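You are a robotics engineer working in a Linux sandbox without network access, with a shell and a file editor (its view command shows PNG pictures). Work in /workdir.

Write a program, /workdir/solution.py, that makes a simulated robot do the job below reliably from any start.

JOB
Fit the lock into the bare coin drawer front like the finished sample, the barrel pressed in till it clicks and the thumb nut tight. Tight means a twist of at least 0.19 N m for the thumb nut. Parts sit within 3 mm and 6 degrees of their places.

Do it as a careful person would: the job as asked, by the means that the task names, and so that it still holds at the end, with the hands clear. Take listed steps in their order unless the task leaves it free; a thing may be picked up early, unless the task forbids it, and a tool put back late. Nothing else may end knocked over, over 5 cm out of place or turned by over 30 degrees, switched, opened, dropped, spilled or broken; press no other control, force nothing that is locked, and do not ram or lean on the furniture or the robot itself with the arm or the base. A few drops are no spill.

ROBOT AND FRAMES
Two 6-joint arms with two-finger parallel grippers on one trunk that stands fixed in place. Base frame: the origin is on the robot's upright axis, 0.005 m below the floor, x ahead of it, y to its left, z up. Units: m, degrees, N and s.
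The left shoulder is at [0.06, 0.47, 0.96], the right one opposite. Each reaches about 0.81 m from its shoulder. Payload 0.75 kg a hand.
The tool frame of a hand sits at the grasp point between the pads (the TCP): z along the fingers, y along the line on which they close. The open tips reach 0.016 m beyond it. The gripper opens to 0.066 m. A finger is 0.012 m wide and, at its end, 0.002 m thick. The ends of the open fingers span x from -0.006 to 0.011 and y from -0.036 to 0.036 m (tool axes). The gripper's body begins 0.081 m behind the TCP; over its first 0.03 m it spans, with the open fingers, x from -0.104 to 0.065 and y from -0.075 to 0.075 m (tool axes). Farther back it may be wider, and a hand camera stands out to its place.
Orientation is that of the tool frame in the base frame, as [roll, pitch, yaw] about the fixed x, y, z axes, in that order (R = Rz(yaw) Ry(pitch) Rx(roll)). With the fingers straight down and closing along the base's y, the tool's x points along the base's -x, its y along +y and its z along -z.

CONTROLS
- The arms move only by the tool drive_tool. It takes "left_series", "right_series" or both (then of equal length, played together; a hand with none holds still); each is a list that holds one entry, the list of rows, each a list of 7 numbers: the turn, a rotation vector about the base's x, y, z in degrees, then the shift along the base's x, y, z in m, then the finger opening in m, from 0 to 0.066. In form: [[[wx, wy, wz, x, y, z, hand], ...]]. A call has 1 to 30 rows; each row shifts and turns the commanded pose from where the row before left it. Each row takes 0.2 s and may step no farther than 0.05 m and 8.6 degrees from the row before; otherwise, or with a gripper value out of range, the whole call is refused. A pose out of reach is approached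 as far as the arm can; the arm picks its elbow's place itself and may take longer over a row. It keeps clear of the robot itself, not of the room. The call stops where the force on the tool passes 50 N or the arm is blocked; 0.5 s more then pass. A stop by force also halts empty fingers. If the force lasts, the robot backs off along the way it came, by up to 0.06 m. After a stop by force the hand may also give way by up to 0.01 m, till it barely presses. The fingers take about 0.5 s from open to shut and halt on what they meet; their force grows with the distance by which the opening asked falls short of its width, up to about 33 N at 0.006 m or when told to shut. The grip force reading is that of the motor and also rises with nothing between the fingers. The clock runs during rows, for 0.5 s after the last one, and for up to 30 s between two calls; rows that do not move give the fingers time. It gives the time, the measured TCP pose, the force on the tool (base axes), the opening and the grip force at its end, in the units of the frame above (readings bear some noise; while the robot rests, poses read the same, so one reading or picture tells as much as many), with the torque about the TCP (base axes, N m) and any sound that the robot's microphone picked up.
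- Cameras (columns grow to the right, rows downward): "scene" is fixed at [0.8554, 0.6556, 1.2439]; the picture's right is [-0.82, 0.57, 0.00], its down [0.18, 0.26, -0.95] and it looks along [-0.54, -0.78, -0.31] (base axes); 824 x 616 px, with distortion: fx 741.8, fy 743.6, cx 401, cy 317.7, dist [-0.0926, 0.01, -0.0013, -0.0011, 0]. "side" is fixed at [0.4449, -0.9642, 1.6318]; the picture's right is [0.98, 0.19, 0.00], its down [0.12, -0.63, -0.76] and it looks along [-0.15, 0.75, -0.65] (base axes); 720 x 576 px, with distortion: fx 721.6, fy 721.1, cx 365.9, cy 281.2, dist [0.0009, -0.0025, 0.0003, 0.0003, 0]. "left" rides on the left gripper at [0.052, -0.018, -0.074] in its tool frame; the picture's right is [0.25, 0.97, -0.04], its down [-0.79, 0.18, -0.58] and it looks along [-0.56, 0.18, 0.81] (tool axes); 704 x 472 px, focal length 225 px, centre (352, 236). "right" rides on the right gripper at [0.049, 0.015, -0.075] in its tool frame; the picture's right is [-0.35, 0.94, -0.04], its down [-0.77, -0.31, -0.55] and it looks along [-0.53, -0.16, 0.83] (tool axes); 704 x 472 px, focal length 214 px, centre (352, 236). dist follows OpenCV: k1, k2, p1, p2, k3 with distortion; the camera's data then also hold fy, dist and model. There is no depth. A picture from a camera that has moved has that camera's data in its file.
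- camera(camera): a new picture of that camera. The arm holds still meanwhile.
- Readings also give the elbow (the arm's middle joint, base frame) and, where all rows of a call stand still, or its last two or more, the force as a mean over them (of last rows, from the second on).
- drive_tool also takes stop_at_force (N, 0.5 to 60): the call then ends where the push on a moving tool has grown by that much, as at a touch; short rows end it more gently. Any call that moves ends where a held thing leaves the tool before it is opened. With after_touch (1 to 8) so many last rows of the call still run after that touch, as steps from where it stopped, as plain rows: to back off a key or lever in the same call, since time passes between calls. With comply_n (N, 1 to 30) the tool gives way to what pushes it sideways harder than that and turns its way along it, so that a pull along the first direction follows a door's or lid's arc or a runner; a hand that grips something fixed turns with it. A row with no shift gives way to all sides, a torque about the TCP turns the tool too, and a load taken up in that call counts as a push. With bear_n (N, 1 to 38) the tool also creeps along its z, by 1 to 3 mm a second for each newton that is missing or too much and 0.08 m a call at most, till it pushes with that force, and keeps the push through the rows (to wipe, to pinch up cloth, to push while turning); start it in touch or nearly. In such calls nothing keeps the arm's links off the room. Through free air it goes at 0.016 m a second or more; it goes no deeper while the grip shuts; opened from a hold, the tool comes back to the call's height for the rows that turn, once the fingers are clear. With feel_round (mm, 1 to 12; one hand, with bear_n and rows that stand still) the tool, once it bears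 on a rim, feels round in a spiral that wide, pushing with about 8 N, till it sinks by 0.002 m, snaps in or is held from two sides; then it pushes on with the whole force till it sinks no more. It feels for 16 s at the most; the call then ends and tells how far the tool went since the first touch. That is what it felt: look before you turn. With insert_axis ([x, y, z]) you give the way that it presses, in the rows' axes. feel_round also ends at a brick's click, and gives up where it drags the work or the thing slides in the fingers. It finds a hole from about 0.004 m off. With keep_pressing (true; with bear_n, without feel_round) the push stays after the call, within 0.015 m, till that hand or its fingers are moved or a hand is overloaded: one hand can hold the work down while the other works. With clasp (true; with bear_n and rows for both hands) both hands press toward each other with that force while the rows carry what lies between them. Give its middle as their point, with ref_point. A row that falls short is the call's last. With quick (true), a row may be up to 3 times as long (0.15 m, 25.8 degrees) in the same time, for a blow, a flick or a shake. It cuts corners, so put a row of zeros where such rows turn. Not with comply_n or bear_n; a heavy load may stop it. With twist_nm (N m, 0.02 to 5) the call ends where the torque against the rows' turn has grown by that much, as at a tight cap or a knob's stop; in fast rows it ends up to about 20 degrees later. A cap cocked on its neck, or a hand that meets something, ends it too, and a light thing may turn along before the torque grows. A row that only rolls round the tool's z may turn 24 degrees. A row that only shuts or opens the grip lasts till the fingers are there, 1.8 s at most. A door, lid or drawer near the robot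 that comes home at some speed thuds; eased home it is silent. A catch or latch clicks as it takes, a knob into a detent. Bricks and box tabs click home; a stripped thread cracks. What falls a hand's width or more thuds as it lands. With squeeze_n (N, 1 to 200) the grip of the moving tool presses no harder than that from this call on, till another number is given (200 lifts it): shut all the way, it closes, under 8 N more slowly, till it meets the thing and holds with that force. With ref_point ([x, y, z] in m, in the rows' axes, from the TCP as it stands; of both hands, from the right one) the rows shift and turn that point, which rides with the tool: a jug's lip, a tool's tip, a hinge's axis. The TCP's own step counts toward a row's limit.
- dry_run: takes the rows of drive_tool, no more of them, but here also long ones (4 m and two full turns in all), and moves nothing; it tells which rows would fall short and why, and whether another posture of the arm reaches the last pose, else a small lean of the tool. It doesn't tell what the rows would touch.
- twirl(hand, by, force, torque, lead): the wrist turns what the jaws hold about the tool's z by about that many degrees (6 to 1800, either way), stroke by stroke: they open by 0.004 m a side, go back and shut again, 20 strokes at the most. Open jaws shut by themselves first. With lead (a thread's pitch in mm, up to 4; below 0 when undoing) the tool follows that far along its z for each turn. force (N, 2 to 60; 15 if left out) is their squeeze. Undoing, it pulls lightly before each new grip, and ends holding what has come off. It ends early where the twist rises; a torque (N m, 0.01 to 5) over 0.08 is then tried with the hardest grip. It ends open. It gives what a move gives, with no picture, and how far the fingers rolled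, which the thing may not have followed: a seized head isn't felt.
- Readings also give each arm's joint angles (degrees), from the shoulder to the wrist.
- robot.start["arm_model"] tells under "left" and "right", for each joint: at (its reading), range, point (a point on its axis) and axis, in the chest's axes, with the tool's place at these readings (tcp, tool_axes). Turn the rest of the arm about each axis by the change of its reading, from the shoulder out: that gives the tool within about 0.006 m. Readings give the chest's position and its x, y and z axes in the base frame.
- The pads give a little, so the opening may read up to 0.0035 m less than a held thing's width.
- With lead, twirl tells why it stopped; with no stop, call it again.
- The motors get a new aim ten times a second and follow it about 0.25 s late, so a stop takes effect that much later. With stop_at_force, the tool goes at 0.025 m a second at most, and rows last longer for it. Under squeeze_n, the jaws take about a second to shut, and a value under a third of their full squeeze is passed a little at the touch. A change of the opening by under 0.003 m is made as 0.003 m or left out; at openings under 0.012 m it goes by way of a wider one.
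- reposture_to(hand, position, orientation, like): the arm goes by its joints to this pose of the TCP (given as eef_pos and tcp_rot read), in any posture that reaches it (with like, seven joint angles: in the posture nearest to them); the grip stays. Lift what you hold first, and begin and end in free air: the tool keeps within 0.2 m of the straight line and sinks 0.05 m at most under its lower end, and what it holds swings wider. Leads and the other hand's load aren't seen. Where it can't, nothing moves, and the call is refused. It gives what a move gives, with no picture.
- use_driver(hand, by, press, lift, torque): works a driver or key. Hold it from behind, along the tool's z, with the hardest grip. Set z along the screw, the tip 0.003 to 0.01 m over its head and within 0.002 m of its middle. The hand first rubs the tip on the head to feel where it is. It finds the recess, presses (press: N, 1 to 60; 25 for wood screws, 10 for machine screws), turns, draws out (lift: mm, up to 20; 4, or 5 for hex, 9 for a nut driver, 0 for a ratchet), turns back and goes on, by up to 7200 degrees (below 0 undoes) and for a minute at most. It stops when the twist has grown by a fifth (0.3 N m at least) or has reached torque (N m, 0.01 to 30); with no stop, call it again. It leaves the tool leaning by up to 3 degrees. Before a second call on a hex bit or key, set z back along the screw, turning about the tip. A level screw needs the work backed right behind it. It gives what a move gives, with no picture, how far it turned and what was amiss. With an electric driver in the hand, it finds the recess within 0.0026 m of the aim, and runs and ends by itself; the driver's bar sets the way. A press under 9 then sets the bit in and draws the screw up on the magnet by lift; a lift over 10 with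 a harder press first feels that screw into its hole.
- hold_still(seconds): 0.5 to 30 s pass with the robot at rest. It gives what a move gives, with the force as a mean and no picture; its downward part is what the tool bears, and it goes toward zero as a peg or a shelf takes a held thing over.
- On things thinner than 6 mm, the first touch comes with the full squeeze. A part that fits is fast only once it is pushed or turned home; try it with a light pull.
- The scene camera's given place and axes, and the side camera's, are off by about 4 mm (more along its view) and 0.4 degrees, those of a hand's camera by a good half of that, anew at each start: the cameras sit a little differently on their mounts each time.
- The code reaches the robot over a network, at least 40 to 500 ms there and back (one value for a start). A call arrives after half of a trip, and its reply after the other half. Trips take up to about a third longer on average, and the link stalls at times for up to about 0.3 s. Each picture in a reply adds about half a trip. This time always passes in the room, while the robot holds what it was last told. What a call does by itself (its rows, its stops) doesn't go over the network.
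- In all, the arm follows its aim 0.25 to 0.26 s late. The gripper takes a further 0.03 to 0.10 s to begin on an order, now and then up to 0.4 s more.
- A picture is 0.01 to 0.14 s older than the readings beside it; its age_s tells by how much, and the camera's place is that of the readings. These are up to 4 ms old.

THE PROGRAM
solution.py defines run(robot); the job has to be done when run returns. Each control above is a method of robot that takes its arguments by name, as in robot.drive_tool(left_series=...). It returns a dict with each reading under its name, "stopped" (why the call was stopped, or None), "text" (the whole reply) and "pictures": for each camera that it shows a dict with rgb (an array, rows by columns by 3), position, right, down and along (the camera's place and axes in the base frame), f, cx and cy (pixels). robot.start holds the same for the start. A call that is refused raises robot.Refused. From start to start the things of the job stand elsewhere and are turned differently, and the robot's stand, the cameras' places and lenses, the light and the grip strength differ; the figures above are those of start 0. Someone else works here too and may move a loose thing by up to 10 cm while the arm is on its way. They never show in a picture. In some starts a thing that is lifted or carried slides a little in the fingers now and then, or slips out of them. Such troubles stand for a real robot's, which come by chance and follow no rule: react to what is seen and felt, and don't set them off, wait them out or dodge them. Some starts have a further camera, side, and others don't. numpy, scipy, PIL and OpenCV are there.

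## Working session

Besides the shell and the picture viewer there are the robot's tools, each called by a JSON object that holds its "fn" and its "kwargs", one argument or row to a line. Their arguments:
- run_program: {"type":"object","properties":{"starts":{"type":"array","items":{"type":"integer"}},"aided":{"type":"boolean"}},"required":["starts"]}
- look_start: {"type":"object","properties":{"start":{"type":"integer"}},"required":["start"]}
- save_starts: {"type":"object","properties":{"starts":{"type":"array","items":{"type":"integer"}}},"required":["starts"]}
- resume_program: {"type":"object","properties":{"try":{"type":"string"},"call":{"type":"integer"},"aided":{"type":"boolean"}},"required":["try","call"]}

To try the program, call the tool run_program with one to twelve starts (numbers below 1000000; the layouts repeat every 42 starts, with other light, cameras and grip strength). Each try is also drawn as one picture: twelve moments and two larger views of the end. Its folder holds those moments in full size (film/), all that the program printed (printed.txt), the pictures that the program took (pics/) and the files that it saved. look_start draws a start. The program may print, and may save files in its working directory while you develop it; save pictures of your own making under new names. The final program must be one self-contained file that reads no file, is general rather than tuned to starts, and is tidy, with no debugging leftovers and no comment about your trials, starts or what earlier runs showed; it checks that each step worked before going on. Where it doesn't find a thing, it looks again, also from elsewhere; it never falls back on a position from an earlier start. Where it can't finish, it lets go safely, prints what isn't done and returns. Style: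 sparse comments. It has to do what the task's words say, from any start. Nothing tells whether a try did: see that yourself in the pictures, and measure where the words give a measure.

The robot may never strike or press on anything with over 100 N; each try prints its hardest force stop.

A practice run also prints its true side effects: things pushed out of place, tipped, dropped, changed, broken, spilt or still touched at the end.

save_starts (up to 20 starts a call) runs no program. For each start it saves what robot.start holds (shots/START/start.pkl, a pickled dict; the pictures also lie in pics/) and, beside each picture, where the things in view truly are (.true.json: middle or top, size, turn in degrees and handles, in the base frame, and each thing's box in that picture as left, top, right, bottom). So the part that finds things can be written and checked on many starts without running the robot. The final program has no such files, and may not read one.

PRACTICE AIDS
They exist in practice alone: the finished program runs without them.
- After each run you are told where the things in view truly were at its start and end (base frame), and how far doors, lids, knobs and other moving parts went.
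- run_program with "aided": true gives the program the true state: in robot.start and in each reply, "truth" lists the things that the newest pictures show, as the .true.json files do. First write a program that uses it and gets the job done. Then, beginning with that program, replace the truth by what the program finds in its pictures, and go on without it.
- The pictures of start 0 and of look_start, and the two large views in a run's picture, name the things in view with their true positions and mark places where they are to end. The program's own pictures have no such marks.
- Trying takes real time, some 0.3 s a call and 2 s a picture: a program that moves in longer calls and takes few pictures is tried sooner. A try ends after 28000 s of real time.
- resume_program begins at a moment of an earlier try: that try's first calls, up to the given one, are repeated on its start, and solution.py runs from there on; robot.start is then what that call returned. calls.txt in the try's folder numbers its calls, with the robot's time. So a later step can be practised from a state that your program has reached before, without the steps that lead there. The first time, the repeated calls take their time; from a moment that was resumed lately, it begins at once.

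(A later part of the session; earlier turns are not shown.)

```bash
cd /workdir && cat src/c_scene.py
```

```text
# ---------------------------------------------------------------- estimation

Fit = namedtuple("Fit", "score twist information jacobian spread", defaults=[None] * 4)
# A part that is not upright is taken at its handle, if any, and put down after a righting turn.
Posture = namedtuple("Posture", "shape size symmetry righting handle", defaults=[None, None])
LEAN = 37 * DEG  # at a handle the hand leans by this much, first one way and then the other
SEEN = 0.32


def sigmas(tilt, turn, across, height):
    return np.diag([tilt * DEG, tilt * DEG, turn * DEG, across, across, height])


class Frame:
    """A pose relative to a parent frame, with six entries in the filter's state."""

    def __init__(self, name, shape=None):
        self.name, self.shape = name, shape
        self.parent, self.local, self.slot = None, np.eye(4), None

    def world(self):
        return self.parent.world() @ self.local if self.parent else self.local

    def twists(self):
        return adjoint(self.world())

    def correct(self, change):
        self.local = self.local @ twist(change)


class Part(Frame):
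    """A part with its origin under the middle of its body and its length along x.

    The first of its postures is the upright one.
    """

    def __init__(self, name, colour, *postures):
        super().__init__(name)
        self.colour, self.postures = colour, postures
        self.seen_in_hand = self.strayed = self.propped = False
        self.failures = self.misses = 0
        self.doubts = []  # places where it only seemed to lie
        self.assume(postures[0])

    def assume(self, posture):
        self.posture, self.tipped = posture, posture is not self.postures[0]
        self.shape, self.size, self.symmetry = posture.shape, np.array(posture.size), posture.symmetry
        self.skin = (grid((0, 0), 1, 1) + UP) * self.size * (0.36, 0.3, 0.9)
        self.turns = [flat(yaw=2 * np.pi * i / self.symmetry) for i in range(self.symmetry)]

    def level(self):
        half = self.size[2] / 2 * UP
        return flat(*apply(self.world(), half) - half, heading(self.world()))

    def footprint(self):
        return grid((0, 0), 0.5, 0.25) * self.size + 5 * UP


def make_barrel():
    shape, size = barrel_shape(), (20.2, 20.2, SHOULDER)
    return Part("barrel", "brass", Posture(shape, size, 4),
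                Posture(Tipped(shape, (0, 90), 9.8, 10.2), size, 1, (0, -2 * LEAN, 0), flat(z=1)))


def make_bar():
    shape, size = bar_shape(), (78, 12, BAR_TOP)
    sides = [Posture(Tipped(shape, (-90 * side, 0), 5.7, 5.9), size, 1, (2 * LEAN * side, 0, 0),
                     flat(PIN_X, 13 * side, -1.5, side * np.pi / 2)) for side in (1, -1)]
    return Part("bar", "grey", Posture(shape, size, 1), *sides,
                Posture(Tipped(shape, (180, 8.6), 5.7, 11.1), (78, 12, 16), 1, (LEAN, 0, 0)))


def make_nut():
    shape, righting = nut_shape(), (0, -2 * LEAN, 0)
    return Part("nut", "red", Posture(shape, (26, 26, NUT_TOP), 16),
                Posture(Tipped(shape, (0, 90), 8.6, 12.9), (11, 26, 22), 1, righting, flat(z=3)),
                Posture(Tipped(shape, (0, 180), NUT_TOP, 0), (26, 26, 11), 16, righting, flat(z=-1)))


class Scene:
    """Kalman filter over all frames and the lock's scale (state entry 0)."""

    def __init__(self):
        self.scale = 1.0
        self.frames = []
        self.cov = np.array([[0.04 ** 2]])
        self.rng = np.random.default_rng(0)

    def put(self, frame, parent, local, sigma):
        if frame.slot is None:
            frame.slot = slice(len(self.cov), len(self.cov) + 6)
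            self.cov = np.pad(self.cov, (0, 6))
            self.frames.append(frame)
        frame.parent, frame.local = parent, local
        self.cov[frame.slot] = self.cov[:, frame.slot] = 0
        self.loosen(frame, sigma)
        return frame

    def loosen(self, frame, sigma):
        self.cov[frame.slot, frame.slot] += sigma @ sigma.T

    def transform(self, frame, A):
        """Replace the frame's errors by A times the whole state's."""
        self.cov[frame.slot] = A @ self.cov
        self.cov[:, frame.slot] = self.cov @ A.T

    def tie(self, view, frame):
        """Note that the frame's place on its plane was read off this view and shares its errors."""
        T, J, _ = self.predict(view, frame)
        ray = inv(T)[:3, 3]
        J[:, frame.slot.start + 2:frame.slot.start + 5] = 0
        A = np.eye(len(self.cov))[frame.slot]
        A[2] -= J[2]
        A[3:5] -= (J[3:5] - np.outer(ray[:2] / ray[2], J[5])) * self.scale
        self.transform(frame, A)

    def turn_round(self, frame):
        half = flat(yaw=np.pi)
        frame.local = frame.local @ half
        self.transform(frame, adjoint(half) @ np.eye(len(self.cov))[frame.slot])

    def fade(self, frame, kept, sigma):
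        """Let a passing error decay toward zero."""
        frame.local = twist(kept * np.r_[rotvec(frame.local[:3, :3]), frame.local[:3, 3]])
        self.cov[frame.slot] *= kept
        self.cov[:, frame.slot] *= kept
        self.loosen(frame, sigma * np.sqrt(1 - kept ** 2))

    def jacobian(self, frame):
        J = np.zeros((6, len(self.cov)))
        while frame:
            J[:, frame.slot] = frame.twists()
            frame = frame.parent
        return J

    def sized(self, frame):
        k = self.scale if isinstance(frame, Part) else 1
        return frame.world() @ np.diag([k, k, k, 1])

    def occluders(self, view, but=None):
        back = inv(view.camera.world())
        return [(f.shape, back @ self.sized(f), 0.5 if isinstance(f, Part) else 1.0)
                for f in self.frames if f.shape and f.parent and f is not but]

    def predict(self, view, frame):
        """The frame's pose in the view, its derivative by the state and its covariance."""
        T = inv(view.camera.world()) @ self.sized(frame)
        J = adjoint(inv(frame.world())) @ (self.jacobian(frame) - self.jacobian(view.camera))
        if isinstance(frame, Part):
            J[3:] /= self.scale
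            J[3:, 0] = inv(T)[:3, 3]
        return T, J, J @ self.cov @ J.T + sigmas(0.2, 0.15, 0.15, 0.25) ** 2

    def match(self, view, frame, jump=np.zeros((6, 6))):
        T, J, spread = self.predict(view, frame)
        spread = spread + jump @ jump.T
        others = self.occluders(view, frame)
        args = frame.shape, T, spread, others
        fits = [view.refine(*args, x) for x in view.guesses(*args, self.rng)]
        if not fits:
            return Fit(0.0)
        score, x, information = max(fits, key=lambda fit: fit[0])
        if isinstance(frame, Part):
            skin = apply(T @ twist(x), frame.skin)
            shown = view.shows(skin, others)
            if shown.any():
                score *= ramp(view.colour(frame.colour, skin[shown]).mean(), -0.2, 0.35)
        return Fit(score, x, information, J, spread)

    def pin_shows(self, view, bar, fit):
        """From 0 to 1, whether a matched bar has its pin where it should be."""
        if fit.twist is None:
            return 0.0
        T = self.predict(view, bar)[0] @ twist(fit.twist) @ (bar.shape.pose if bar.tipped else np.eye(4))
        rows = apply(T, [[(PIN_X + x, 0, z) for x in (-5.5, -2.3, -1.2, 0, 1.2, 2.3, 5.5)]
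                         for z in np.linspace(BAR_TOP + 1, PIN_TOP - 2, 6)])
        body = Shape().prism(rect(*bar.size[:2]), 0, BAR_TOP)
        shown = view.shows(rows[:, 3], [(body, T, 0), *self.occluders(view, bar)])
        return np.where(shown, view.stands_out(rows), 0.4).mean()

    def likeness(self, view, part, jump=np.zeros((6, 6))):
        fit = self.match(view, part, jump)
        return fit.score + (0.3 * (self.pin_shows(view, part, fit) - 0.4) if part.name == "bar" else 0)

    def observe(self, view, frame, jump=None, fresh=True):
        """Match the frame's shape and update the filter. With jump it may have moved by that much.

        A view that is not fresh repeats an earlier one and counts only if it shows such a move.
        """
        fit = self.match(view, frame)
        if jump is not None:
            moved = self.match(view, frame, jump)
            if moved.score > max(fit.score + 0.06, SEEN):
                self.loosen(frame, np.repeat([[1], [self.scale]], 3, 0) * jump)
                fit, fresh = moved, True
        if fit.score < SEEN or not fresh:
            return fit.score >= SEEN
        gain = self.cov @ fit.jacobian.T @ inv(fit.spread)
        self.cov -= gain @ (fit.spread - inv(inv(fit.spread) + fit.information)) @ gain.T
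        self.cov = (self.cov + self.cov.T) / 2
        change = gain @ fit.twist
        self.scale *= np.exp(change[0])
        for other in self.frames:
            other.correct(change[other.slot])
        return True
```

```bash
cd /workdir && cat src/d_arm.py; cat src/dev.py; cat mk.sh ed.py
```

```text
# ---------------------------------------------------------------- arms

class Arm(Frame):
    """One arm. As a frame it is the tool pose from the joint readings plus their estimated offsets."""

    JOINTS = [0, 1, 3, 4, 5, 6]
    REACH = 592.0  # shoulder to wrist, a little short of stretched out
    TOUCH = 7.0  # N, more than friction explains
    STIFFNESS = np.array([43, 265, 227, 10, 37, 10]) * 1e3  # N mm per radian
    SLACK = sigmas(0.35, 0.3, 0.7, 0.7)

    def __init__(self, robot, side, scene, sounds):
        super().__init__(side)
        self.robot, self.scene, self.sounds = robot, scene, sounds
        start, model = robot.start, robot.start["arm_model"][side]
        self.zero = np.radians(model["at"])[self.JOINTS]
        self.points = (np.array(model["point"])[self.JOINTS] + start["chest position"]) * 1000
        axes = np.array(model["axis"])[self.JOINTS]
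        self.axes = axes / norm(axes, axis=1)[:, None]
        self.shoulder = self.points[1]
        self.home = self.aim = self.tool_reading(start)
        self.wrist = apply(inv(self.home), self.points[4])
        self.joints, self.offsets = self.zero, np.zeros(6)
        self.opening, self.parked = 66.0, False
        scene.put(self, None, self.home, np.diag([0.7, 0.8, 1.2, 2, 2.5, 2.5]) * DEG)
        self.tool = scene.put(Frame(side + " fingers"), self, np.eye(4), self.SLACK)
        mount = inv(self.home) @ camera_pose(start["pictures"][side])
        self.camera = scene.put(Frame(side), self.tool, mount, sigmas(0.25, 0.25, 2, 3))
        self.update(start)

    def forward(self, joints):
        """The tool pose and the twist of each joint about the base's origin."""
        T, twists = np.eye(4), np.zeros((2, 6, 3))
        for i, (axis, point, angle) in enumerate(zip(self.axes, self.points, joints - self.zero)):
            twists[:, i] = T[:3, :3] @ axis, apply(T, point)
            R = rot(axis * angle)
            T = T @ pose(R, point - R @ point)
        return T @ self.home, np.c_[twists[0], np.cross(twists[1], twists[0])].T

    def inverse(self, goal, joints=None):
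        if joints is None:
            out, home = ((apply(T, self.wrist) - self.shoulder)[:2] for T in (goal, self.home))
            swing = np.arctan2(cross2(home, out), home @ out) * self.axes[0, 2]
            joints = np.array([self.zero[0] + swing, 0.5, 1.1, 0, 1.5, self.roll(goal)])
        weight = np.array([200, 200, 200, 1, 1, 1])
        for _ in range(50):
            T, twists = self.forward(joints)
            rest = inv(T) @ goal
            error = np.r_[rotvec(rest[:3, :3]), rest[:3, 3]] * weight
            if norm(error) < 0.02:
                break
            J = adjoint(inv(T)) @ twists * weight[:, None]
            step = np.linalg.solve(J.T @ J + 4 * np.eye(6), J.T @ error)
            joints = joints + step * min(1, 0.3 / abs(step).max())
        return joints

    def wrist_vector(self, poses):
        return poses[..., :3, :3] @ self.wrist + poses[..., :3, 3] - self.shoulder

    def roll(self, poses):
        """The last joint's angle, roughly: zero with the camera toward the shoulder."""
        back = -self.wrist_vector(poses) * (1, 1, 0)
        x, y = ((back * poses[..., :3, i]).sum(-1) for i in (0, 1))
        return np.arctan2(-y, x) * np.sign(self.axes[5] @ self.home[:3, 2])

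    def within_reach(self, T):
        out = self.wrist_vector(T)
        excess = norm(out[:2]) - np.sqrt(max((self.REACH + 6) ** 2 - out[2] ** 2, 1))
        return flat(*(-max(excess, 0) * out[:2] / norm(out[:2]))) @ T

    def twists(self):
        return self.joint_twists

    def correct(self, change):
        self.offsets = self.offsets + change
        self.local, self.joint_twists = self.forward(self.joints + self.offsets)

    def tool_reading(self, reply):
        R = Rotation.from_euler("xyz", reply[self.name + "_tcp_rot"], degrees=True).as_matrix()
        return pose(R, np.array(reply[self.name + "_eef_pos"]) * 1000)

    def update(self, reply):
        self.reading = self.tool_reading(reply)
        self.width = reply[self.name + "_width"] * 1000
        # Joint friction shows mostly as a force along the arm, so take the part across it.
        out = self.wrist_vector(self.reading)[:2]
        self.load = np.r_[-0.2 * out / norm(out), 1] @ reply[self.name + "_contact_force"]
        self.torque = -self.reading[:3, 2] @ reply[self.name + "_moment"]
        self.sounds += [word.strip(",.") for line in reply["text"].splitlines()
                        if line.startswith("heard") for word in line.split()]
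        joints = self.inverse(self.reading, np.radians(reply[self.name + "_joint angles"])[self.JOINTS])
        self.scene.fade(self.tool, 0.95 * np.exp(-3 * norm(joints - self.joints)), self.SLACK)
        self.scene.loosen(self, np.eye(6) * 0.1 * DEG * np.sqrt(norm(joints - self.joints)))
        self.joints = joints
        self.correct(0)
        self.tool.shape = finger_shape(self.width)

    def drive(self, aims, opening=None, **options):
        """Play a list of commanded poses, one row each or more where the step is long."""
        if opening is not None:
            self.opening = float(np.clip(opening, 0, 66))
        rows = []
        for aim in aims:
            turn = rotvec(aim[:3, :3] @ self.aim[:3, :3].T) / DEG
            shift = (aim[:3, 3] - self.aim[:3, 3]) / 1000
            n = int(max(norm(turn) / 8.4, norm(shift) / 0.048)) + 1
            rows += [np.r_[turn / n, shift / n, self.opening / 1000].tolist()] * n
            self.aim = aim
        for i in range(0, len(rows), 30):
            reply = self.robot.drive_tool(**{self.name + "_series": [rows[i:i + 30]]}, **options)
            self.update(reply)
            if reply["stopped"] or "at its end" in reply["text"]:
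                self.aim = self.reading
                return reply["stopped"] or "a joint is at its end"
            if "out of reach" in reply["text"] and norm(self.aim - self.reading) > 25:
                self.aim = self.reading
        return None

    def grip(self, opening):
        self.drive([self.aim] * 2, opening)

    def as_read(self, goal):
        """What the arm reads when its tool is truly at goal."""
        joints = self.inverse(self.within_reach(goal @ inv(self.tool.local)))
        return self.forward(joints - self.offsets)[0]

    def recall(self, low, high, share=0.0):
        """The command cannot be read back: in free air, pull its record toward the measured pose."""
        lag = self.aim[:3, 3] - self.reading[:3, 3]
        lean = rotvec(self.reading[:3, :3] @ self.aim[:3, :3].T)
        lag = np.r_[lag[:2] * (1 - share), np.clip(lag[2], low, high)]
        self.aim = pose(rot(share * lean) @ self.aim[:3, :3], self.reading[:3, 3] + lag)

    def move(self, goal, opening=None, step=35):
        """A straight move through free air that ends up to about a centimetre too high."""
        self.parked = False
        target = self.as_read(goal)
        for _ in range(3):
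            begin = self.aim[:3, 3]
            way = target[:3, 3] - self.reading[:3, 3]
            end = self.within_reach(flat(z=6 if way[2] < -norm(way[:2]) else 13) @ target)
            first, last = self.inverse(self.aim, self.joints), self.inverse(end)
            last[5] = np.clip(last[5], -170 * DEG, 170 * DEG)
            turn = max(abs(last - first).max(), norm(rotvec(end[:3, :3] @ self.aim[:3, :3].T)))
            n = int(max(norm(way) / step, turn / (7 * DEG))) + 1
            path = [pose(self.forward(first + (last - first) * s)[0][:3, :3],
                         begin + (end[:3, 3] - begin) * s)
                    for s in np.cumsum([0.5] + [1] * (n - 1) + [0.35, 0.15]) / n]
            if self.drive([self.within_reach(T) for T in path], opening):
                return False
            if abs(self.load) > self.TOUCH + 2:
                break
            self.recall(-6, 15, 0.5)
            if self.reading[2, 3] > target[2, 3] - 6:
                break
        return True

    def rise(self, height, opening=None):
        return self.move(flat(z=height) @ self.tool.world(), opening, step=14)

    def nudge(self, shift, turn=np.zeros(3), about=None):
        """A small shift, and turn about a point. The command never strays far sideways."""
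        lever = np.zeros(3) if about is None else self.tool.world()[:3, 3] - about
        step = shift + rot(turn) @ lever - lever
        lag = (self.aim - self.reading)[:2, 3]
        step[:2] -= lag * max(1 - 7 / (norm(lag) + 1e-9), 0)
        lean = rotvec(self.aim[:3, :3] @ self.reading[:3, :3].T)
        turn = turn - lean * max(1 - 1.5 * DEG / (norm(lean) + 1e-9), 0)
        n = int(norm(step) / 5) + 1
        return self.drive([pose(rot(turn * s) @ self.aim[:3, :3], self.aim[:3, 3] + step * s)
                           for s in np.arange(1, n + 1) / n])

    def give(self, joints, point):
        """How far the joints yield for each newton that presses down at the point."""
        return self.forward(joints)[1].T @ np.r_[np.cross(UP, point), -UP] / self.STIFFNESS

    def press(self, more):
        """Add to the downward push without adding a sideways one."""
        joints = self.inverse(self.aim, self.joints)
        step = more * self.give(self.joints, apply(self.reading, TIP))
        n = int(abs(more) / 3) + 1
        return self.drive([self.forward(joints + step * (i + 1) / n)[0] for i in range(n)])

    def bear(self, force):
        for _ in range(5):
            if abs(force - self.load) < 3 or self.press(np.clip(force - self.load, -9, 9)):
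                break

    def relax(self):
        first, last = self.inverse(self.aim, self.joints), self.inverse(flat(z=1) @ self.reading, self.joints)
        n = int(abs(self.load) / 8) + 1
        self.drive([self.forward(first + (last - first) * min((i + 1) / n, 1))[0] for i in range(n + 1)])

    def guide(self, frame, point, goal, height, tolerance, steps=12, overshoot=99):
        """Steer a point of the tool or its load over the goal and down to a height above it.

        Ends early at a touch. Gives the point's offset from the goal.
        """
        for step in range(steps + 1):
            here = apply(frame.world(), point)
            offset = here - apply(goal, point)
            turn = rotvec(goal[:3, :3] @ frame.world()[:3, :3].T)
            miss, drop = norm(offset[:2]), offset[2] - height
            aligned = miss < tolerance and norm(turn) < 2 * DEG * tolerance
            if step == steps or (step and self.load > self.TOUCH) or (aligned and -overshoot < drop < 1):
                return offset
            if drop > 11:
                drop -= 8
            elif drop <= -overshoot:
                drop = -4
            else:
                drop = np.clip(drop, 1.5, 3) if drop >= 1 and miss < 2.5 * tolerance - 0.5 else 0
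            if self.nudge(np.r_[-offset[:2] * (0.7 if miss < 4 else 0.9), -drop], 0.8 * turn, here):
                return apply(frame.world(), point) - apply(goal, point)
            if apply(frame.world(), point)[2] < here[2] - 2 and 0 < self.load < 4.5:
                self.recall(-4, 4)

    def tip(self):
        return apply(self.tool.world(), TIP)

    def effort(self, poses):
        """How awkward it is to work at these tool poses; 1000 or more is impossible."""
        reach = norm(self.wrist_vector(poses) + 20 * UP, axis=-1)
        tilt = np.arccos(np.clip(-poses[..., 2, 2], -1, 1))
        roll = abs(self.roll(poses))
        return ((tilt / (18 * DEG)) ** 2 + 3 * ramp(reach, 565, self.REACH) ** 2
                + 0.1 * roll + 3 * ramp(roll, 145 * DEG, 162 * DEG) ** 2
                + 1000 * ((reach > self.REACH) | (roll > 162 * DEG) | (tilt > 44 * DEG)))


class Wrench:
    """Turns a gripped nut clockwise about the vertical, pressing on it and steering it over a point."""

    def __init__(self, arm, nut, over):
        self.arm, self.over, self.start = arm, over, arm.tool.world()
        self.middle = apply(inv(self.start), nut) * (1, 0, 1)
        self.angle, self.push, self.shift, self.stopped = 0.0, 8.0, np.zeros(3), None
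        arm.bear(self.push)
        self.lag = arm.inverse(arm.aim, arm.joints) - self.joints(0)

    def joints(self, angle):
        axis = apply(self.start, self.middle)
        T = self.arm.as_read(flat(*axis + self.shift, -angle) @ flat(*-axis) @ self.start)
        joints = self.arm.inverse(T)
        return joints + self.push * self.arm.give(joints, apply(T, self.middle))

    def miss(self):
        return (self.over - apply(self.arm.tool.world(), self.middle)) * (1, 1, 0)

    def turn(self, step, force):
        arm = self.arm
        self.push += np.clip(0.5 * (force - arm.load), -6, 6)
        self.shift = np.clip(self.shift + 0.6 * self.miss(), -7, 7)
        angles = self.angle + np.linspace(0, step, int(abs(step) / (8.1 * DEG)) + 2)[1:]
        self.angle = angles[-1]
        self.stopped = self.stopped or arm.drive([arm.forward(self.joints(a) + self.lag)[0] for a in angles])

    def centre(self):
        for _ in range(6):
            if norm(self.miss()) > 0.7:
                self.turn(0, 10)


# ================================================================ DEV ONLY
import pickle, os, time, sys, traceback
np.set_printoptions(precision=1, suppress=True, linewidth=220, floatmode="fixed")
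cv2.setNumThreads(1)
DEV = dict(n=0, job=None, log=None, truth={}, calls=0, max=2500, wall=4500, t0=time.time())
def log(*a):
    if DEV["log"] is None: DEV["log"] = open("log.txt", "w", buffering=1)
    print("#%d" % DEV["n"], *a, file=DEV["log"])
class Spy:
    def __init__(s, robot): s.r = robot; s.start = robot.start; s.Refused = robot.Refused
    def __getstate__(s): return {}
    def __getattr__(s, name):
        if name.startswith("__") or name == "r": raise AttributeError(name)
        def call(**kw):
            DEV["calls"] += 1
            if DEV["calls"] > DEV["max"] or time.time() - DEV["t0"] > DEV["wall"]: raise SystemExit("watchdog")
            if name == "camera" or DEV.get("dirty"): save("after")
            DEV["dirty"] = name == "camera"
            r = getattr(s.r, name)(**kw); DEV["n"] += 1; DEV["last"] = r
            if r.get("truth"):
                DEV["truth"] = r["truth"]
                if name == "camera": pickle.dump((DEV["n"], [t for t in r["truth"] if "lock" in t["name"] or "nut" in t["name"] or "front" in t["name"] or "parts tray" in t["name"]]), open("truth.pkl", "ab"))
            if name == "camera":
                c = dict(r["pictures"][kw["camera"]]); c["rgb"] = cv2.imencode(".png", c["rgb"], [cv2.IMWRITE_PNG_COMPRESSION, 0])[1]; pickle.dump((kw["camera"], c), open("ck/%03d.pic" % DEV["n"], "wb"))
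            elif name != "dry_run":
                h = kw.get("hand") or ("left" if "left_series" in kw else "right")
                extra = [l for l in r["text"].split("\n") if not l.startswith(("left_", "right_", "clock", "chest", "left joints", "right joints", "stops so far"))]
                with open("dump.pkl", "ab") as f: pickle.dump((DEV["n"], h, [a for a in DEV["job"].arms if a.name == h][0].aim, kw, {k: v for k, v in r.items() if k.startswith(h) or k in ("stopped", "clock")}, extra), f)
                fs = [f.name for f in traceback.extract_stack()[-5:-1] if f.name not in ("drive", "g")][-2:]
                log("   ", "/".join(fs), "t%.0f" % r["clock"], np.array(r[h + "_eef_pos"]) * 1000, "lag", [a for a in DEV["job"].arms if a.name == h][0].aim[:3, 3] - np.array(r[h + "_eef_pos"]) * 1000, "F", np.array(r[h + "_contact_force"]), "M", r[h + "_moment"][2], "w%.1f" % (r[h + "_width"] * 1000), "g%.0f" % r[h + "_gripper_force"], *(["!!", r["stopped"], extra] if extra or r["stopped"] else []))
            return r
        return call
def save(tag):
    if DEV["job"] is not None:
        os.makedirs("ck", exist_ok=True)
        import gzip, io
        class P(pickle.Pickler):
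            def persistent_id(s, o):
                if isinstance(o, type) and o.__name__ in GLOBALS and GLOBALS[o.__name__] is o and o.__name__ not in ("Rotation",): return o.__name__
                if isinstance(o, View): return "None"
        with gzip.open("ck/%03d.pkl" % DEV["n"], "wb", 1) as f: P(f).dump(DEV["job"])
def restore(path):
    import gzip
    class U(pickle.Unpickler):
        def persistent_load(s, n): return GLOBALS.get(n)
    return U(gzip.open(path)).load()
def resumed(robot, run, n):
    job = restore("/workdir/runs/%s/ck/%03d.pkl" % (run, n)); spy = Spy(robot); job.robot = spy
    for a in job.arms: a.robot = spy
    DEV.update(job=job, n=n); return job
_observe, _match = Scene.observe, Scene.match
def _mat(self, *a):
    f = _match(self, *a); DEV.setdefault("scores", []).append(f.score); return f
def _obs(self, view, frame, *more, **kw):
    DEV["scores"] = []; a = inv(view.camera.world()) @ frame.world(); s = _observe(self, view, frame, *more, **kw)
    d = inv(a) @ inv(view.camera.world()) @ frame.world()
    log("      see", view.camera.name, frame.name, "/".join("%.2f" % x for x in DEV["scores"]), *(["d", rotvec(d[:3, :3]) / DEG, d[:3, 3], "k%.3f" % self.scale] if s else ["--"]))
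    return s
Scene.observe, Scene.match = _obs, _mat
def rel(job, p):
    T = inv(job.front.world()) @ p.world(); return np.r_[T[:3, 3]/job.scene.scale, rotvec((flat(yaw=-heading(T))@T)[:3, :3])[:2]/DEG, heading(T)/DEG]
def true_of(p):
    ts = [t for t in DEV["truth"] if t["name"] == dict(front="bare coin drawer front", barrel="lock barrel", bar="locking bar", cam="lock cam", nut="thumb nut").get(p.name)]
    if not ts: return "none"
    t = min(ts, key=lambda t: norm(np.array(t["centre"]) * 1000 - p.world()[:3, 3]))
    return "%.0f,%.0f,%.0f y%.0f t%.0f" % (t["centre"][0] * 1000, t["centre"][1] * 1000, t["foot_top_z"][0] * 1000, t["yaw"], t["tilt"])
_pin = Scene.pin_shows
def _p(self, *a):
    r = _pin(self, *a)
    if traceback.extract_stack()[-2].name == "in_place" or traceback.extract_stack()[-3].name == "check_direction": log("   pin", traceback.extract_stack()[-3].name, "%.2f edge %.2f" % (r, a[2].score))
    return r
Scene.pin_shows = _p
def _wrap(name):
    f = getattr(Job, name, None)
    def g(self, *a, **k):
        t = time.process_time(); ps = [x for x in a if isinstance(x, Part)]; names = [x.name for x in a if isinstance(x, Frame)]
        if name != "look": log(">>", name, *names)
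        r = f(self, *a, **k); p = ps[0] if ps else None
        if name == "look":
            for p in ps:
                if p is not self.front and p.parent and self.front.parent and norm(rel(self, p)[:2]) < 70: log("rel", p.name, rel(self, p))
            if DEV["truth"] and self.nut in self.fitted and self.front in ps: log("TRUE", *["%s %s %.0f" % (t["name"][-6:], np.array(t["centre"]) * 1000, t["yaw"]) for t in DEV["truth"] if t["name"] in ("thumb nut", "bare coin drawer front")], *["%s %.0f/%.0f" % (t["name"][5:], t["yaw"], t["tilt"]) for t in DEV["truth"] if t["name"] in ("lock cam", "lock barrel")])
        else: log("<<", name, *names, r if isinstance(r, (bool, str, np.bool_)) else "", *([p.world()[:3, 3], "%.0f" % (heading(p.world())/DEG)] if p and p.parent else []), *(["rel", rel(self, p)] if p and p.parent is self.front else []), *(["TIPPED%d" % [q is p.posture for q in p.postures].index(True)] if p and p.tipped else []), *(["PROP%.0f" % (np.arccos(min(p.world()[2, 2], 1)) / DEG)] if p and p.propped else []), *(["TRUE", true_of(p)] if name == "search" and DEV["truth"] else []), *(["turns %.2f" % self.turns, self.tight] if name == "stroke" else [rel(self, self.nut), "turns %.2f" % self.turns] if name == "upright" else [self.front.world()[:2, 3], "%.0f" % self.stretch(self.front.world()[:3, 3])] if name == "draw_near" else []), "cpu %.1f" % (time.process_time()-t))
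        return r
    if f: setattr(Job, name, g)
for _n in "survey find search inspect lay_flat check_whole pick set_down insert look plan stroke draw_near press_shoulders check_fitted upright withdraw".split(): _wrap(_n)
_Job = Job.__init__
def _init(self, robot):
    _Job(self, robot if isinstance(robot, Spy) else Spy(robot)); DEV["job"] = self
Job.__init__ = _init
GLOBALS = globals()
#!/bin/bash
cd /workdir; (echo 'import os; os.environ["OPENBLAS_NUM_THREADS"]="1"'; cat src/[a-z]_*.py src/dev.py "$@") > solution.py; cp solution.py lib.py; python -m py_compile solution.py
def sub(f,a,b,n=1):
    p='/workdir/src/'+f;s=open(p).read();assert s.count(a)>=1 and (n==0 or s.count(a)==n),(f,a[:60],s.count(a));open(p,'w').write(s.replace(a,b))
def between(f,a,b,new):
    p='/workdir/src/'+f;s=open(p).read();assert s.count(a)==1,(a,s.count(a));i=s.index(a);j=s.index(b,i+1) if b else len(s);open(p,'w').write(s[:i]+new+s[j:])
```

```bash
cd /workdir && sed -n 1,470p src/e_job.py
```

```text
# ---------------------------------------------------------------- the job

PAD = np.array([1.5, 0.0, 10.0])
TILTS = np.array([-36, -30, -24, -18, -12, -6, 0, 7, 14, 20]) * DEG  # below 0 lowers the camera
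SIGHT = np.array([-0.185, 0.0, 1.0])  # in the tool frame, a hand camera's clear line of sight
HANDOVER = 4.0  # planning cost of putting a part down and taking it again
EASY_REACH = 555.0  # from a shoulder to a hand that points straight down
TIGHT = 0.42  # N m as read, which includes the wrist's friction
SLID = sigmas(0, 6, 6, 0)
PROPPED = sigmas(8, 4, 4, 5)
ROCKED = sigmas(3, 3, 1.5, 2)
GRIPPED = np.diag([0.5 * DEG, 0.6 * DEG, 0.5 * DEG, 1, 0.4, 0.7])
SLIPPED = np.diag([0.5 * DEG, 6 * DEG, 0.5 * DEG, 2, 0.3, 3])


class GiveUp(Exception):
    pass


def hand_pose(point, yaw, tilt=0.0):
    R = rot(UP * yaw) @ np.diag([-1.0, 1, -1]) @ rot((0, tilt, 0))
    return pose(R, point - R @ PAD)


def tip_depth(tilt):
    """How far the fingertips' lowest corner lies under the middle of the pads."""
    return (TIP[2] - PAD[2]) * np.cos(tilt) + max(-6 * np.sin(tilt), 3 * np.sin(tilt))


def about_pads(held, sigma):
    return adjoint(inv(held) @ flat(*PAD)) @ sigma


def hand_points(opening):
    """Points on the fingers, the gripper's body and its camera, in the tool frame."""
    finger = [(x, side * (opening / 2 + y), TIP[2] - up) for up in (0, 8, 18, 30, 42)
              for x in (-5 - 0.3 * up, 2, 9 + 0.2 * up) for y in (0.1 * up, 3 + 0.44 * up)
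              for side in (1, -1)]
    body = [(x, y, -81) for x in (-104, 65) for y in range(-75, 76, 15)]
    camera = [(x, y, z) for x, z in ((72, -60), (88, -85)) for y in range(-40, 41, 16)]
    return np.array(finger + body + camera)


class Job:
    def __init__(self, robot):
        self.robot = robot
        self.scene = scene = Scene()
        self.sounds = []
        self.arms = [Arm(robot, side, scene, self.sounds) for side in ("left", "right")]
        pictures = robot.start["pictures"]
        self.cameras = [scene.put(Frame(name), None, camera_pose(pictures[name]), sigmas(0.4, 0.4, 4, 7))
                        for name in ("side", "scene") if name in pictures]
        self.table = scene.put(Frame("table"), None, flat(z=860), sigmas(0, 0, 0, 10))
        self.front = Part("front", "grey", Posture(front_shape(), (126, 94, PLATE_TOP), 2))
        self.sample = Part("sample", "red", Posture(sample_shape(), (26, 26, 57), 16))
        self.cam = Part("cam", "dark", Posture(cam_shape(), (74, 21.9, CAM_TOP), 2))
        self.barrel, self.bars, self.nut = make_barrel(), [make_bar(), make_bar()], make_nut()
        self.parts = [self.barrel, *self.bars, self.cam, self.nut]
        self.fitted, self.pulls, self.turns = [], 0, 0.0
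        self.surveyed = self.disturbed = self.tight = False
        self.tray_outline = self.latest = self.held_width = None
        self.rails = None  # the pose of the cam on its rests in the tray
        self.bare = np.zeros((0, 2))  # points of the table that the sample and the front have stood on

    # ------------------------------------------------------------ looking

    def view(self, camera):
        return View(self.robot.camera(camera=camera.name)["pictures"][camera.name], camera)

    def look(self, arm, *parts):
        """Take a hand picture and tell for each part whether it is about where it was expected."""
        self.latest = view = self.view(arm.camera)
        if np.trace(self.scene.cov[arm.camera.slot, arm.camera.slot]) > 0.4:
            self.scene.observe(view, arm.tool)
        seen = []
        for part in parts:
            if part.parent is arm.tool:
                seen.append(self.scene.observe(view, part, about_pads(part.local, SLIPPED), not part.seen_in_hand))
                part.seen_in_hand |= seen[-1]
            else:
                jump = PROPPED if part.propped else SLID if part.parent is self.table else ROCKED
                seen.append(self.scene.observe(view, part, jump) or part.propped)
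        return seen

    def in_tray(self, points):
        """How far the points lie inside the tray's outline."""
        if self.tray_outline is None:
            return np.full(np.shape(points)[:-1], -999.0)
        planes = walls(self.tray_outline)
        return -(np.asarray(points)[..., :2] @ planes[:, :2].T + planes[:, 3]).max(-1)

    def find_tray(self, views):
        """The tray is the green rectangle with something red and something brass in it."""
        x, y = np.meshgrid(np.arange(150, 800, 2.0), np.arange(-750, 750, 2.0))
        best = 0
        for view in views:
            back = inv(view.camera.world()) @ self.table.world()

            def top_view(colour, z):
                points = apply(back, np.dstack([x, y, np.full_like(x, z)]))
                return view.colour(colour, points) * view.shows(points.reshape(-1, 3)).reshape(x.shape)
            contents = top_view("red", 14), top_view("brass", 14)
            foot, rim = top_view("green", 2), top_view("green", TRAY_RIM)
            masks = (a & b for level in (0.15, 0.3, 0.6) for a in patches(foot > level) for b in patches(rim > level))
            for mask in masks:
                if mask.sum() < 5000:
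                    continue
                box = cv2.minAreaRect(np.c_[x[mask > 0], y[mask > 0]].astype(np.float32))
                width, length = sorted(box[1])
                score = (sum(min((c * mask).sum() / 50, 1) for c in contents)
                         + 3 * (4 * mask.sum() / width / length - 1) - abs(length / width - 1.42)
                         - abs(length - 245) / 80 - norm(box[0] - self.ahead()[:2]) / 700)
                if score > best:
                    best = score
                    self.tray_outline = apply(flat(*box[0], yaw=box[2] * DEG),
                                              np.c_[rect(*box[1]), np.zeros(4)])[:, :2]
        return best > 0

    def in_front(self, points):
        return (self.front.size / 2 - abs(apply(inv(self.scene.sized(self.front)), points)))[..., :2].min(-1)

    def on_rails(self, points):
        if self.rails is None:
            return np.full(np.shape(points)[:-1], -999.0)
        return (RAILS / 2 - abs(apply(inv(self.rails), points))[..., :2]).min(-1)

    def resting_places(self, view, part, spots):
        """Those of some spots on the table where the part could be seen, at each height it may lie at."""
        back = inv(view.camera.world()) @ self.table.world()
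        if self.surveyed:
            spots = spots[self.on_table(spots) > -110]
        inside = self.in_tray(spots)
        if part is self.front:
            spots = spots[inside < -25]
        elif part is self.sample:
            eye = inv(back)[:3, 3]
            behind = eye + (spots - eye) * (eye[2] - NUT_TOP) / (eye[2] - part.size[2])
            spots = spots[(inside < -50) & (self.in_tray(behind) < 0)]
        else:
            on_front = self.in_front(spots) > 0
            railed = part is self.cam and (self.rails is None or self.on_rails(spots) > 0)
            spots[:, 2] = np.maximum((inside > 0) * np.where(railed, RAIL_TOP, TRAY_FLOOR), on_front * PLATE_TOP)
            spots = np.concatenate([spots] + [spots[on_front] + z * UP for z in (10, 20)[:len(self.fitted)]])
            spots = spots[view.shows(apply(back, spots + part.size[2] * UP), self.scene.occluders(view, part))]
        spots = spots[view.shows(apply(back, spots))]
        if len(spots):
            core = part.skin * (*(part.size[:2].min() / part.size[:2]), 1)
            spots = spots[view.colour(part.colour, apply(back, spots[:, None] + core)).mean(1) > 0.3]
        return spots

    def doubt(self, part, T):
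        """What speaks against a part having this pose on the table, as a loss of score."""
        doubt = 0.08 * sum(norm(T[:2, 3] - place[:2]) < part.size[0] / 4 + 5 for place in part.doubts)
        if part.tipped:
            doubt += 0.02 * (1 - part.shape.pose[2, 2])
        if part in self.bars:
            for twin in (bar for bar in self.bars if bar.parent and bar is not part):
                beside = abs(inv(twin.world()) @ T)
                doubt += beside[1, 0] < 0.25 and beside[1, 3] < 9 and beside[0, 3] < 60
            doubt += 0.15 * (abs(self.in_front(apply(T, [(-20, 0, 0), (20, 0, 0)]))) < 9).all()
        return doubt

    def candidates(self, view, part, centre, radius):
        """The likeliest poses of a part near a centre."""
        back = inv(view.camera.world()) @ self.table.world()
        step = 4 if part is self.front else 3
        turn = min(0.3, 3.2 * step / part.size[0])
        yaws = np.linspace(0, 2 * np.pi / part.symmetry, max(int(2 * np.pi / part.symmetry / turn), 1), False)
        found = []
        for tile in grid(centre, radius + 12 * step, 25 * step):
            spots = grid(tile, 12 * step, step)
            spots = self.resting_places(view, part, spots[norm(spots[:, :2] - centre[:2], axis=1) < radius])
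            for yaw in yaws if len(spots) else ():
                T = back @ flat(*spots.mean(0), yaw) @ np.diag([self.scene.scale] * 3 + [1])
                scores = view.scan(part, T, (spots - spots.mean(0)) @ back[:3, :3].T)
                T = flat(*spots[scores.argmax()], yaw)
                found.append((scores.max() - self.doubt(part, T), T))
        kept = []
        for _, T in sorted(found, key=lambda item: -item[0]):
            near = [K for K in kept if norm(K[:2, 3] - T[:2, 3]) < 8]
            if len(kept) < 6 + 2 * part.strayed and all(part.symmetry == 1 and K[:3, 0] @ T[:3, 0] < 0.5 for K in near):
                kept.append(T)
        return kept

    def may_lean(self, part, T):
        """Whether a part with this pose on the table could be resting on something."""
        foot = apply(self.table.world() @ T, part.footprint())
        inside = self.in_tray(foot)
        gaps = [other.shape.gaps(apply(inv(other.world()), foot * (1, 1, 0) + (other.world()[2, 3] + 5) * UP)).min()
                for other in self.parts if other.parent and other is not part]
        return (min(gaps, default=9) < 1 or (inside.min() < 5 and inside.max() > -1)
                or self.in_front(foot).max() > -1 or self.on_rails(foot).max() > 0)

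    def find(self, views, part, centre, radius, needed=0.38):
        """Search the pictures for a part; if it is found, the filter takes it up anew."""
        scene = self.scene
        sigma = sigmas(0.05, 4, 4, {self.front: 0.01, self.cam: 4}.get(part, 0.5))
        was, cov, ahead = (part.parent, part.local, part.posture), scene.cov.copy(), part.world()[:3, 0]
        anyhow = part.strayed and part is not self.front

        def suppose(posture, view, T, leaning):
            part.assume(posture)
            scene.put(part, self.table, max(T @ part.turns, key=lambda K: K[:3, 0] @ ahead),
                      PROPPED if leaning else sigma)
            scene.tie(view, part)
        best, choice = needed, None
        for posture, view in product(part.postures if anyhow else part.postures[:1], views):
            part.assume(posture)
            for T in self.candidates(view, part, centre, radius):
                leaning = anyhow and self.may_lean(part, T)
                for free in range(1 + leaning):
                    suppose(posture, view, T, free)
                    score = scene.likeness(view, part) * (1 - 0.15 * free) - self.doubt(part, T)
                    if score > needed:
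                        score += sum(max(scene.match(v, part).score - 0.25, 0) for v in views if v is not view)
                    if score > best:
                        best, choice = score, (posture, view, T, leaning)
        if choice:
            suppose(*choice)
            views = sorted(views, key=lambda view: view is not choice[1])
            if any([scene.observe(view, part) for view in views]):
                part.propped = choice[3] or part.misses > 1
                return True
        part.parent, part.local, posture = was
        part.assume(posture)
        scene.cov = np.pad(cov, (0, len(scene.cov) - len(cov)))
        return False

    def overlook(self, point, height=130):
        """Hold a hand at a height where its camera sees a point clear of the fingers."""
        arm = min(self.arms, key=lambda a: norm(point[:2] - a.shoulder[:2]))
        out = point[:2] - arm.shoulder[:2]
        poses = np.array([hand_pose(height * UP, np.arctan2(out[1], out[0]), tilt) for tilt in TILTS[TILTS <= 0]])
        eyes, rays = (poses @ arm.camera.local)[:, :3, 3], poses[:, :3, :3] @ SIGHT
        poses[:, :3, 3] += np.r_[point[:2], self.table.local[2, 3]] - eyes + rays * eyes[:, 2:] / rays[:, 2:]
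        self.travel(arm, poses[np.minimum(arm.effort(flat(z=-20) @ poses), 1000).argmin()], 60)
        return arm

    def outlooks(self, centre):
        """Pictures to search, with where and how far: close by, from the fixed cameras, then all round."""
        yield [self.view(self.overlook(centre, 110).camera)], centre, 150
        yield [self.view(camera) for camera in self.cameras], centre, 150
        points = [centre + (*shift, 0) for shift in ((80, 0), (-70, 0), (0, 130), (0, -130), (90, 130), (90, -130))]
        if self.tray_outline is not None:
            points += [np.r_[self.tray_outline.mean(0), 0], self.front.world()[:3, 3]]
        for point in points:
            yield [self.view(self.overlook(point).camera)], point, 150
        for arm in self.arms:
            self.park(arm)
        yield [self.view(camera) for camera in self.cameras], centre, 350

    def search(self, part):
        """Find a part that is not where it was, and see from close above how it lies."""
        part.strayed = True
        if part.parent:
            centre = part.world()[:3, 3]
        else:
            centre = self.ahead() if part is self.front else np.r_[self.tray_outline.mean(0), 0]
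        for needed in (0.39, SEEN):
            for views, point, radius in self.outlooks(centre):
                if self.find(views, part, point, radius, needed - 0.03) and self.inspect(part, needed):
                    part.strayed = False
                    return
            part.doubts = []
        raise GiveUp(f"the {part.name} was not found")

    def inspect(self, part, needed):
        for _ in range(3):
            place = part.world()[:3, 3]
            near_front = part is not self.front and self.in_front(place) > -30
            self.look(self.overlook(place, 110 if part is self.front else 60), *[self.front] * bool(near_front))
            if not self.find([self.latest], part, place, 80, needed):
                part.doubts.append(place)
                return False
            if norm(part.world()[:2, 3] - place[:2]) < 25:
                return True
        return False

    def ahead(self):
        return np.mean([arm.shoulder for arm in self.arms], axis=0) + (400, 0, 0)

    def survey(self):
        pictures = self.robot.start["pictures"]
        for arm in self.arms:
            self.scene.observe(View(pictures[arm.name], arm.camera), arm.tool)
        views = [View(pictures[camera.name], camera) for camera in self.cameras]
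        self.find_tray(views)
        if self.find(views, self.sample, self.ahead(), 480, SEEN):
            self.bare = circle(140, *self.sample.local[:2, 3])
        if not self.find(views, self.front, self.ahead(), 300, SEEN):
            self.search(self.front)
        self.visit_front()
        self.visit_front(65)
        if not self.find_tray(views):
            for y in (-200, -400, 0, 200):
                if self.find_tray([self.view(self.overlook(self.ahead() + (0, y, 0), 220).camera)]):
                    break
            else:
                raise GiveUp("the parts tray was not found")
        middle = np.r_[self.tray_outline.mean(0), 0]
        for shift in ((20, 0), (0, 70), (0, -70), (70, 0)):
            missing = [part for part in (self.nut, self.barrel, self.cam, *self.bars) if not part.parent]
            if missing:
                self.look(self.overlook(middle + (*shift, 0)))
                for part in missing:
                    self.find([self.latest], part, middle, 130)
        if self.cam.parent:
            self.rails = self.cam.level()
        self.surveyed = True

    def visit_front(self, height=130):
        """Look at the front from above, wherever it has got to."""
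        for _ in range(4):
            if self.front.strayed:
                self.search(self.front)
            arm = self.overlook(self.front.world()[:3, 3], height)
            self.front.strayed = not self.look(arm, self.front)[0]
            if not self.front.strayed:
                return arm
        raise GiveUp("the front could not be made out")

    def as_expected(self, arm, part):
        """Look at a loose part and tell whether it lies as it was thought to."""
        expected = part.world()
        part.strayed = not self.look(arm, *self.with_base(part))[-1]
        if part in self.bars and part.parent is self.table and not (part.strayed or part.tipped or part.propped):
            self.check_direction(part)
        return not part.strayed and (part.symmetry > 4 or abs(part.world() - expected)[:2, :2].max() < 0.3)

    def with_base(self, part):
        return [self.front, part] if part.parent is self.front else [part]

    def check_direction(self, bar):
        """A bar looks much the same either way round, so compare both."""
        score = self.scene.likeness(self.latest, bar, sigmas(0, 1, 2, 0))
        self.scene.turn_round(bar)
        if self.scene.likeness(self.latest, bar, sigmas(0, 1, 2, 0)) < score + 0.02:
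            self.scene.turn_round(bar)

    # ------------------------------------------------------------ planning

    def seats(self, part):
        """The poses that the part may end in."""
        if part.tipped:
            return self.stands(part)
        if part in self.bars:
            taken = [bar.local[1, 3] for bar in self.bars if bar in self.fitted and bar is not part]
            places = [turn @ flat(0.2 - PIN_X, GUIDE_Y, PLATE_TOP) for turn in self.front.turns]
            places = [T for T in places if all(T[1, 3] * y < 0 for y in taken)]
        elif part is self.barrel:
            places = [flat(z=HOLE_FLOOR)]
        else:
            x, y = np.clip(apply(self.barrel.local, SHOULDER * UP)[:2] / 2, -0.5, 0.5)
            places = [flat(x, y, HOLE_FLOOR + SHOULDER, np.pi / 2) if part is self.cam
                      else flat(x, y, self.nut_height())]
        return np.array([self.front.world() @ pose(T[:3, :3], T[:3, 3] * self.scene.scale) @ turn
                         for T in places for turn in part.turns])

    def nut_height(self):
        return THREAD_END if self.tight else max(THREAD_START - PITCH * self.turns, THREAD_END)

    def stands(self, part):
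        """Poses on free spots from which a tipped part drops a quarter turn nearer to upright."""
        spots = self.spots(part, 18, 1)
        spots = spots[self.scene.rng.permutation(len(spots))[:300 // part.symmetry]]
        T = pose(rot(part.posture.righting), 13 * UP) @ flat(z=-part.size[2] / 2) @ part.turns
        return (spots[:, None] @ T).reshape(-1, 4, 4)

    def grasps(self, part):
        """Tool poses in the part's frame, and a cost for each."""
        height = 1 if part.tipped else {self.barrel: 11.5, self.cam: -0.5}.get(part, 1)
        sides = max(part.symmetry, 2)
        slides = (0, -10, 7) if part in self.bars else (0,)
        if part.propped and part.size[0] > 50:
            slides = range(-24, 25, 8)
        options = [(hand_pose((slide, 0, height + tip_depth(tilt)), i * 2 * np.pi / sides, tilt), abs(slide) / 10)
                   for i in range(sides) for tilt in (TILTS[2::2] if part.tipped else TILTS)
                   for slide in slides]
        if part.posture.handle is not None and not part.propped:
            handle = pose(part.posture.handle[:3, :3], part.posture.handle[:3, 3] * self.scene.scale)
            options += [(turn @ handle @ hand_pose(tip_depth(tilt) * UP, yaw, tilt), 0)
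                        for turn in part.turns for yaw, tilt in ((np.pi, -LEAN), (0, LEAN))]
        return map(np.array, zip(*options))

    def on_table(self, points):
        """How far the points lie inside the area that the things on it show to be table."""
        bounds = ConvexHull(np.r_[self.bare, self.tray_outline]).equations
        return -(points[..., :2] @ bounds[:, :2].T + bounds[:, 2]).max(-1)

    def crowding(self, points, but, room=6):
        """A cost for sets of points that come near other things, the tray's rim or unknown ground."""
        gaps = [p.shape.gaps(apply(inv(self.scene.sized(p)), points))
                for p in (self.sample, self.front, *self.parts) if p.parent and p is not but]
        above = points[..., 2] - self.table.local[2, 3]
        gaps.append([np.maximum(abs(self.in_tray(points) - 3) - 6, above - TRAY_RIM).min(-1),
                     np.maximum(self.on_table(points) + 110, above - 45).min(-1)])
        return 20 * (ramp(np.concatenate(gaps), room, -4) ** 2).sum(0)

    def awkwardness(self, arm, poses, part, spare):
        points = hand_points(part.size[1] * self.scene.scale + spare)
        cost = arm.effort(poses)
        cost[cost < 1000] += self.crowding(spread_over(poses[cost < 1000], points), part)
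        return cost

    def spots(self, part, room=9, symmetry=None):
        """Free poses in the tray and on the table between it and the front."""
        points = grid(np.r_[self.bare[-4:], self.tray_outline].mean(0), 330, 12)
        points = points[self.on_table(points) > 15]
        points[:, 2] = self.table.local[2, 3] + TRAY_FLOOR * (self.in_tray(points) > 0)
        points = points[self.on_rails(points) < -15 - part.size[0] / 2]
        yaws = np.arange(0, 2 * np.pi / (symmetry or part.symmetry) - 0.01, np.pi / 8)
        poses = (np.array([flat(*p) for p in points])[:, None] @ [flat(yaw=a) for a in yaws]).reshape(-1, 4, 4)
        cost = self.crowding(spread_over(poses, part.footprint()[::2]), part, room + 12 * part.tipped)
        return poses[cost <= np.sort(cost)[20]]

    def plan(self, part, holder=None):
        """Choose the arm, the grasp and where to put the part: its seat, or a spot for a new grasp."""
        grasps, costs = self.grasps(part)
        seats = self.seats(part)
        costs = costs + max(part.failures - 1, 0) * self.scene.rng.random(len(costs))
        seated = {arm: costs + 2 * self.awkwardness(arm, seats[:, None] @ grasps, part, 2).min(0)
                  for arm in self.arms}
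        floor = min(cost.min() for cost in seated.values())
        if holder:
            firsts = {holder: (inv(part.local)[None], np.zeros(1))}
            cost = 2 * self.awkwardness(holder, seats @ inv(part.local), part, 2)
            best = cost.min() - floor - 3, holder, None, None
        else:
            firsts = {arm: (grasps, self.awkwardness(arm, part.level() @ grasps, part, 12) + costs)
                      for arm in self.arms}
            total = np.array([firsts[arm][1] + seated[arm] - floor for arm in self.arms])
            a, g = np.unravel_index(total.argmin(), total.shape)
            best = total[a, g], self.arms[a], grasps[g], None
        spots = self.spots(part) if best[0] > HANDOVER else []
        for arm, (held, picking) in firsts.items():
            some = np.argsort(picking)[:24]
            held, picking = held[some], picking[some] + HANDOVER
            if not len(spots) or picking[0] > best[0]:
                continue
            for other in self.arms:
                some = np.flatnonzero(seated[other] < floor + 30)
                if not len(some):
                    continue
                taken, seating = grasps[some], seated[other][some] - floor
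                bound = ((arm.effort(spots[:, None] @ held) + picking).min(1)
                         + (other.effort(spots[:, None] @ taken) + seating).min(1))
                order = np.argsort(bound)
                for i in np.r_[order[:30], order[30:400:8]]:
                    if bound[i] > best[0] - 0.2:
                        break
                    giving = self.awkwardness(arm, spots[i] @ held, part, 8) + picking
                    cost = giving.min() + (self.awkwardness(other, spots[i] @ taken, part, 12) + seating).min()
                    if cost < best[0]:
                        best = cost, arm, held[giving.argmin()], spots[i]
        if best[0] >= 900 or floor >= 1000:
            raise GiveUp(f"no arm can bring the {part.name} to its place")
        return best[1:]

    # ------------------------------------------------------------ handling

    def clear(self, arm):
        low = self.table.local[2, 3] + 68 - arm.tip()[2]
        return arm.rise(low + 6) if low > 0 else True

    def park(self, arm):
        if not arm.parked:
            self.clear(arm)
            x, y, _ = arm.shoulder
```

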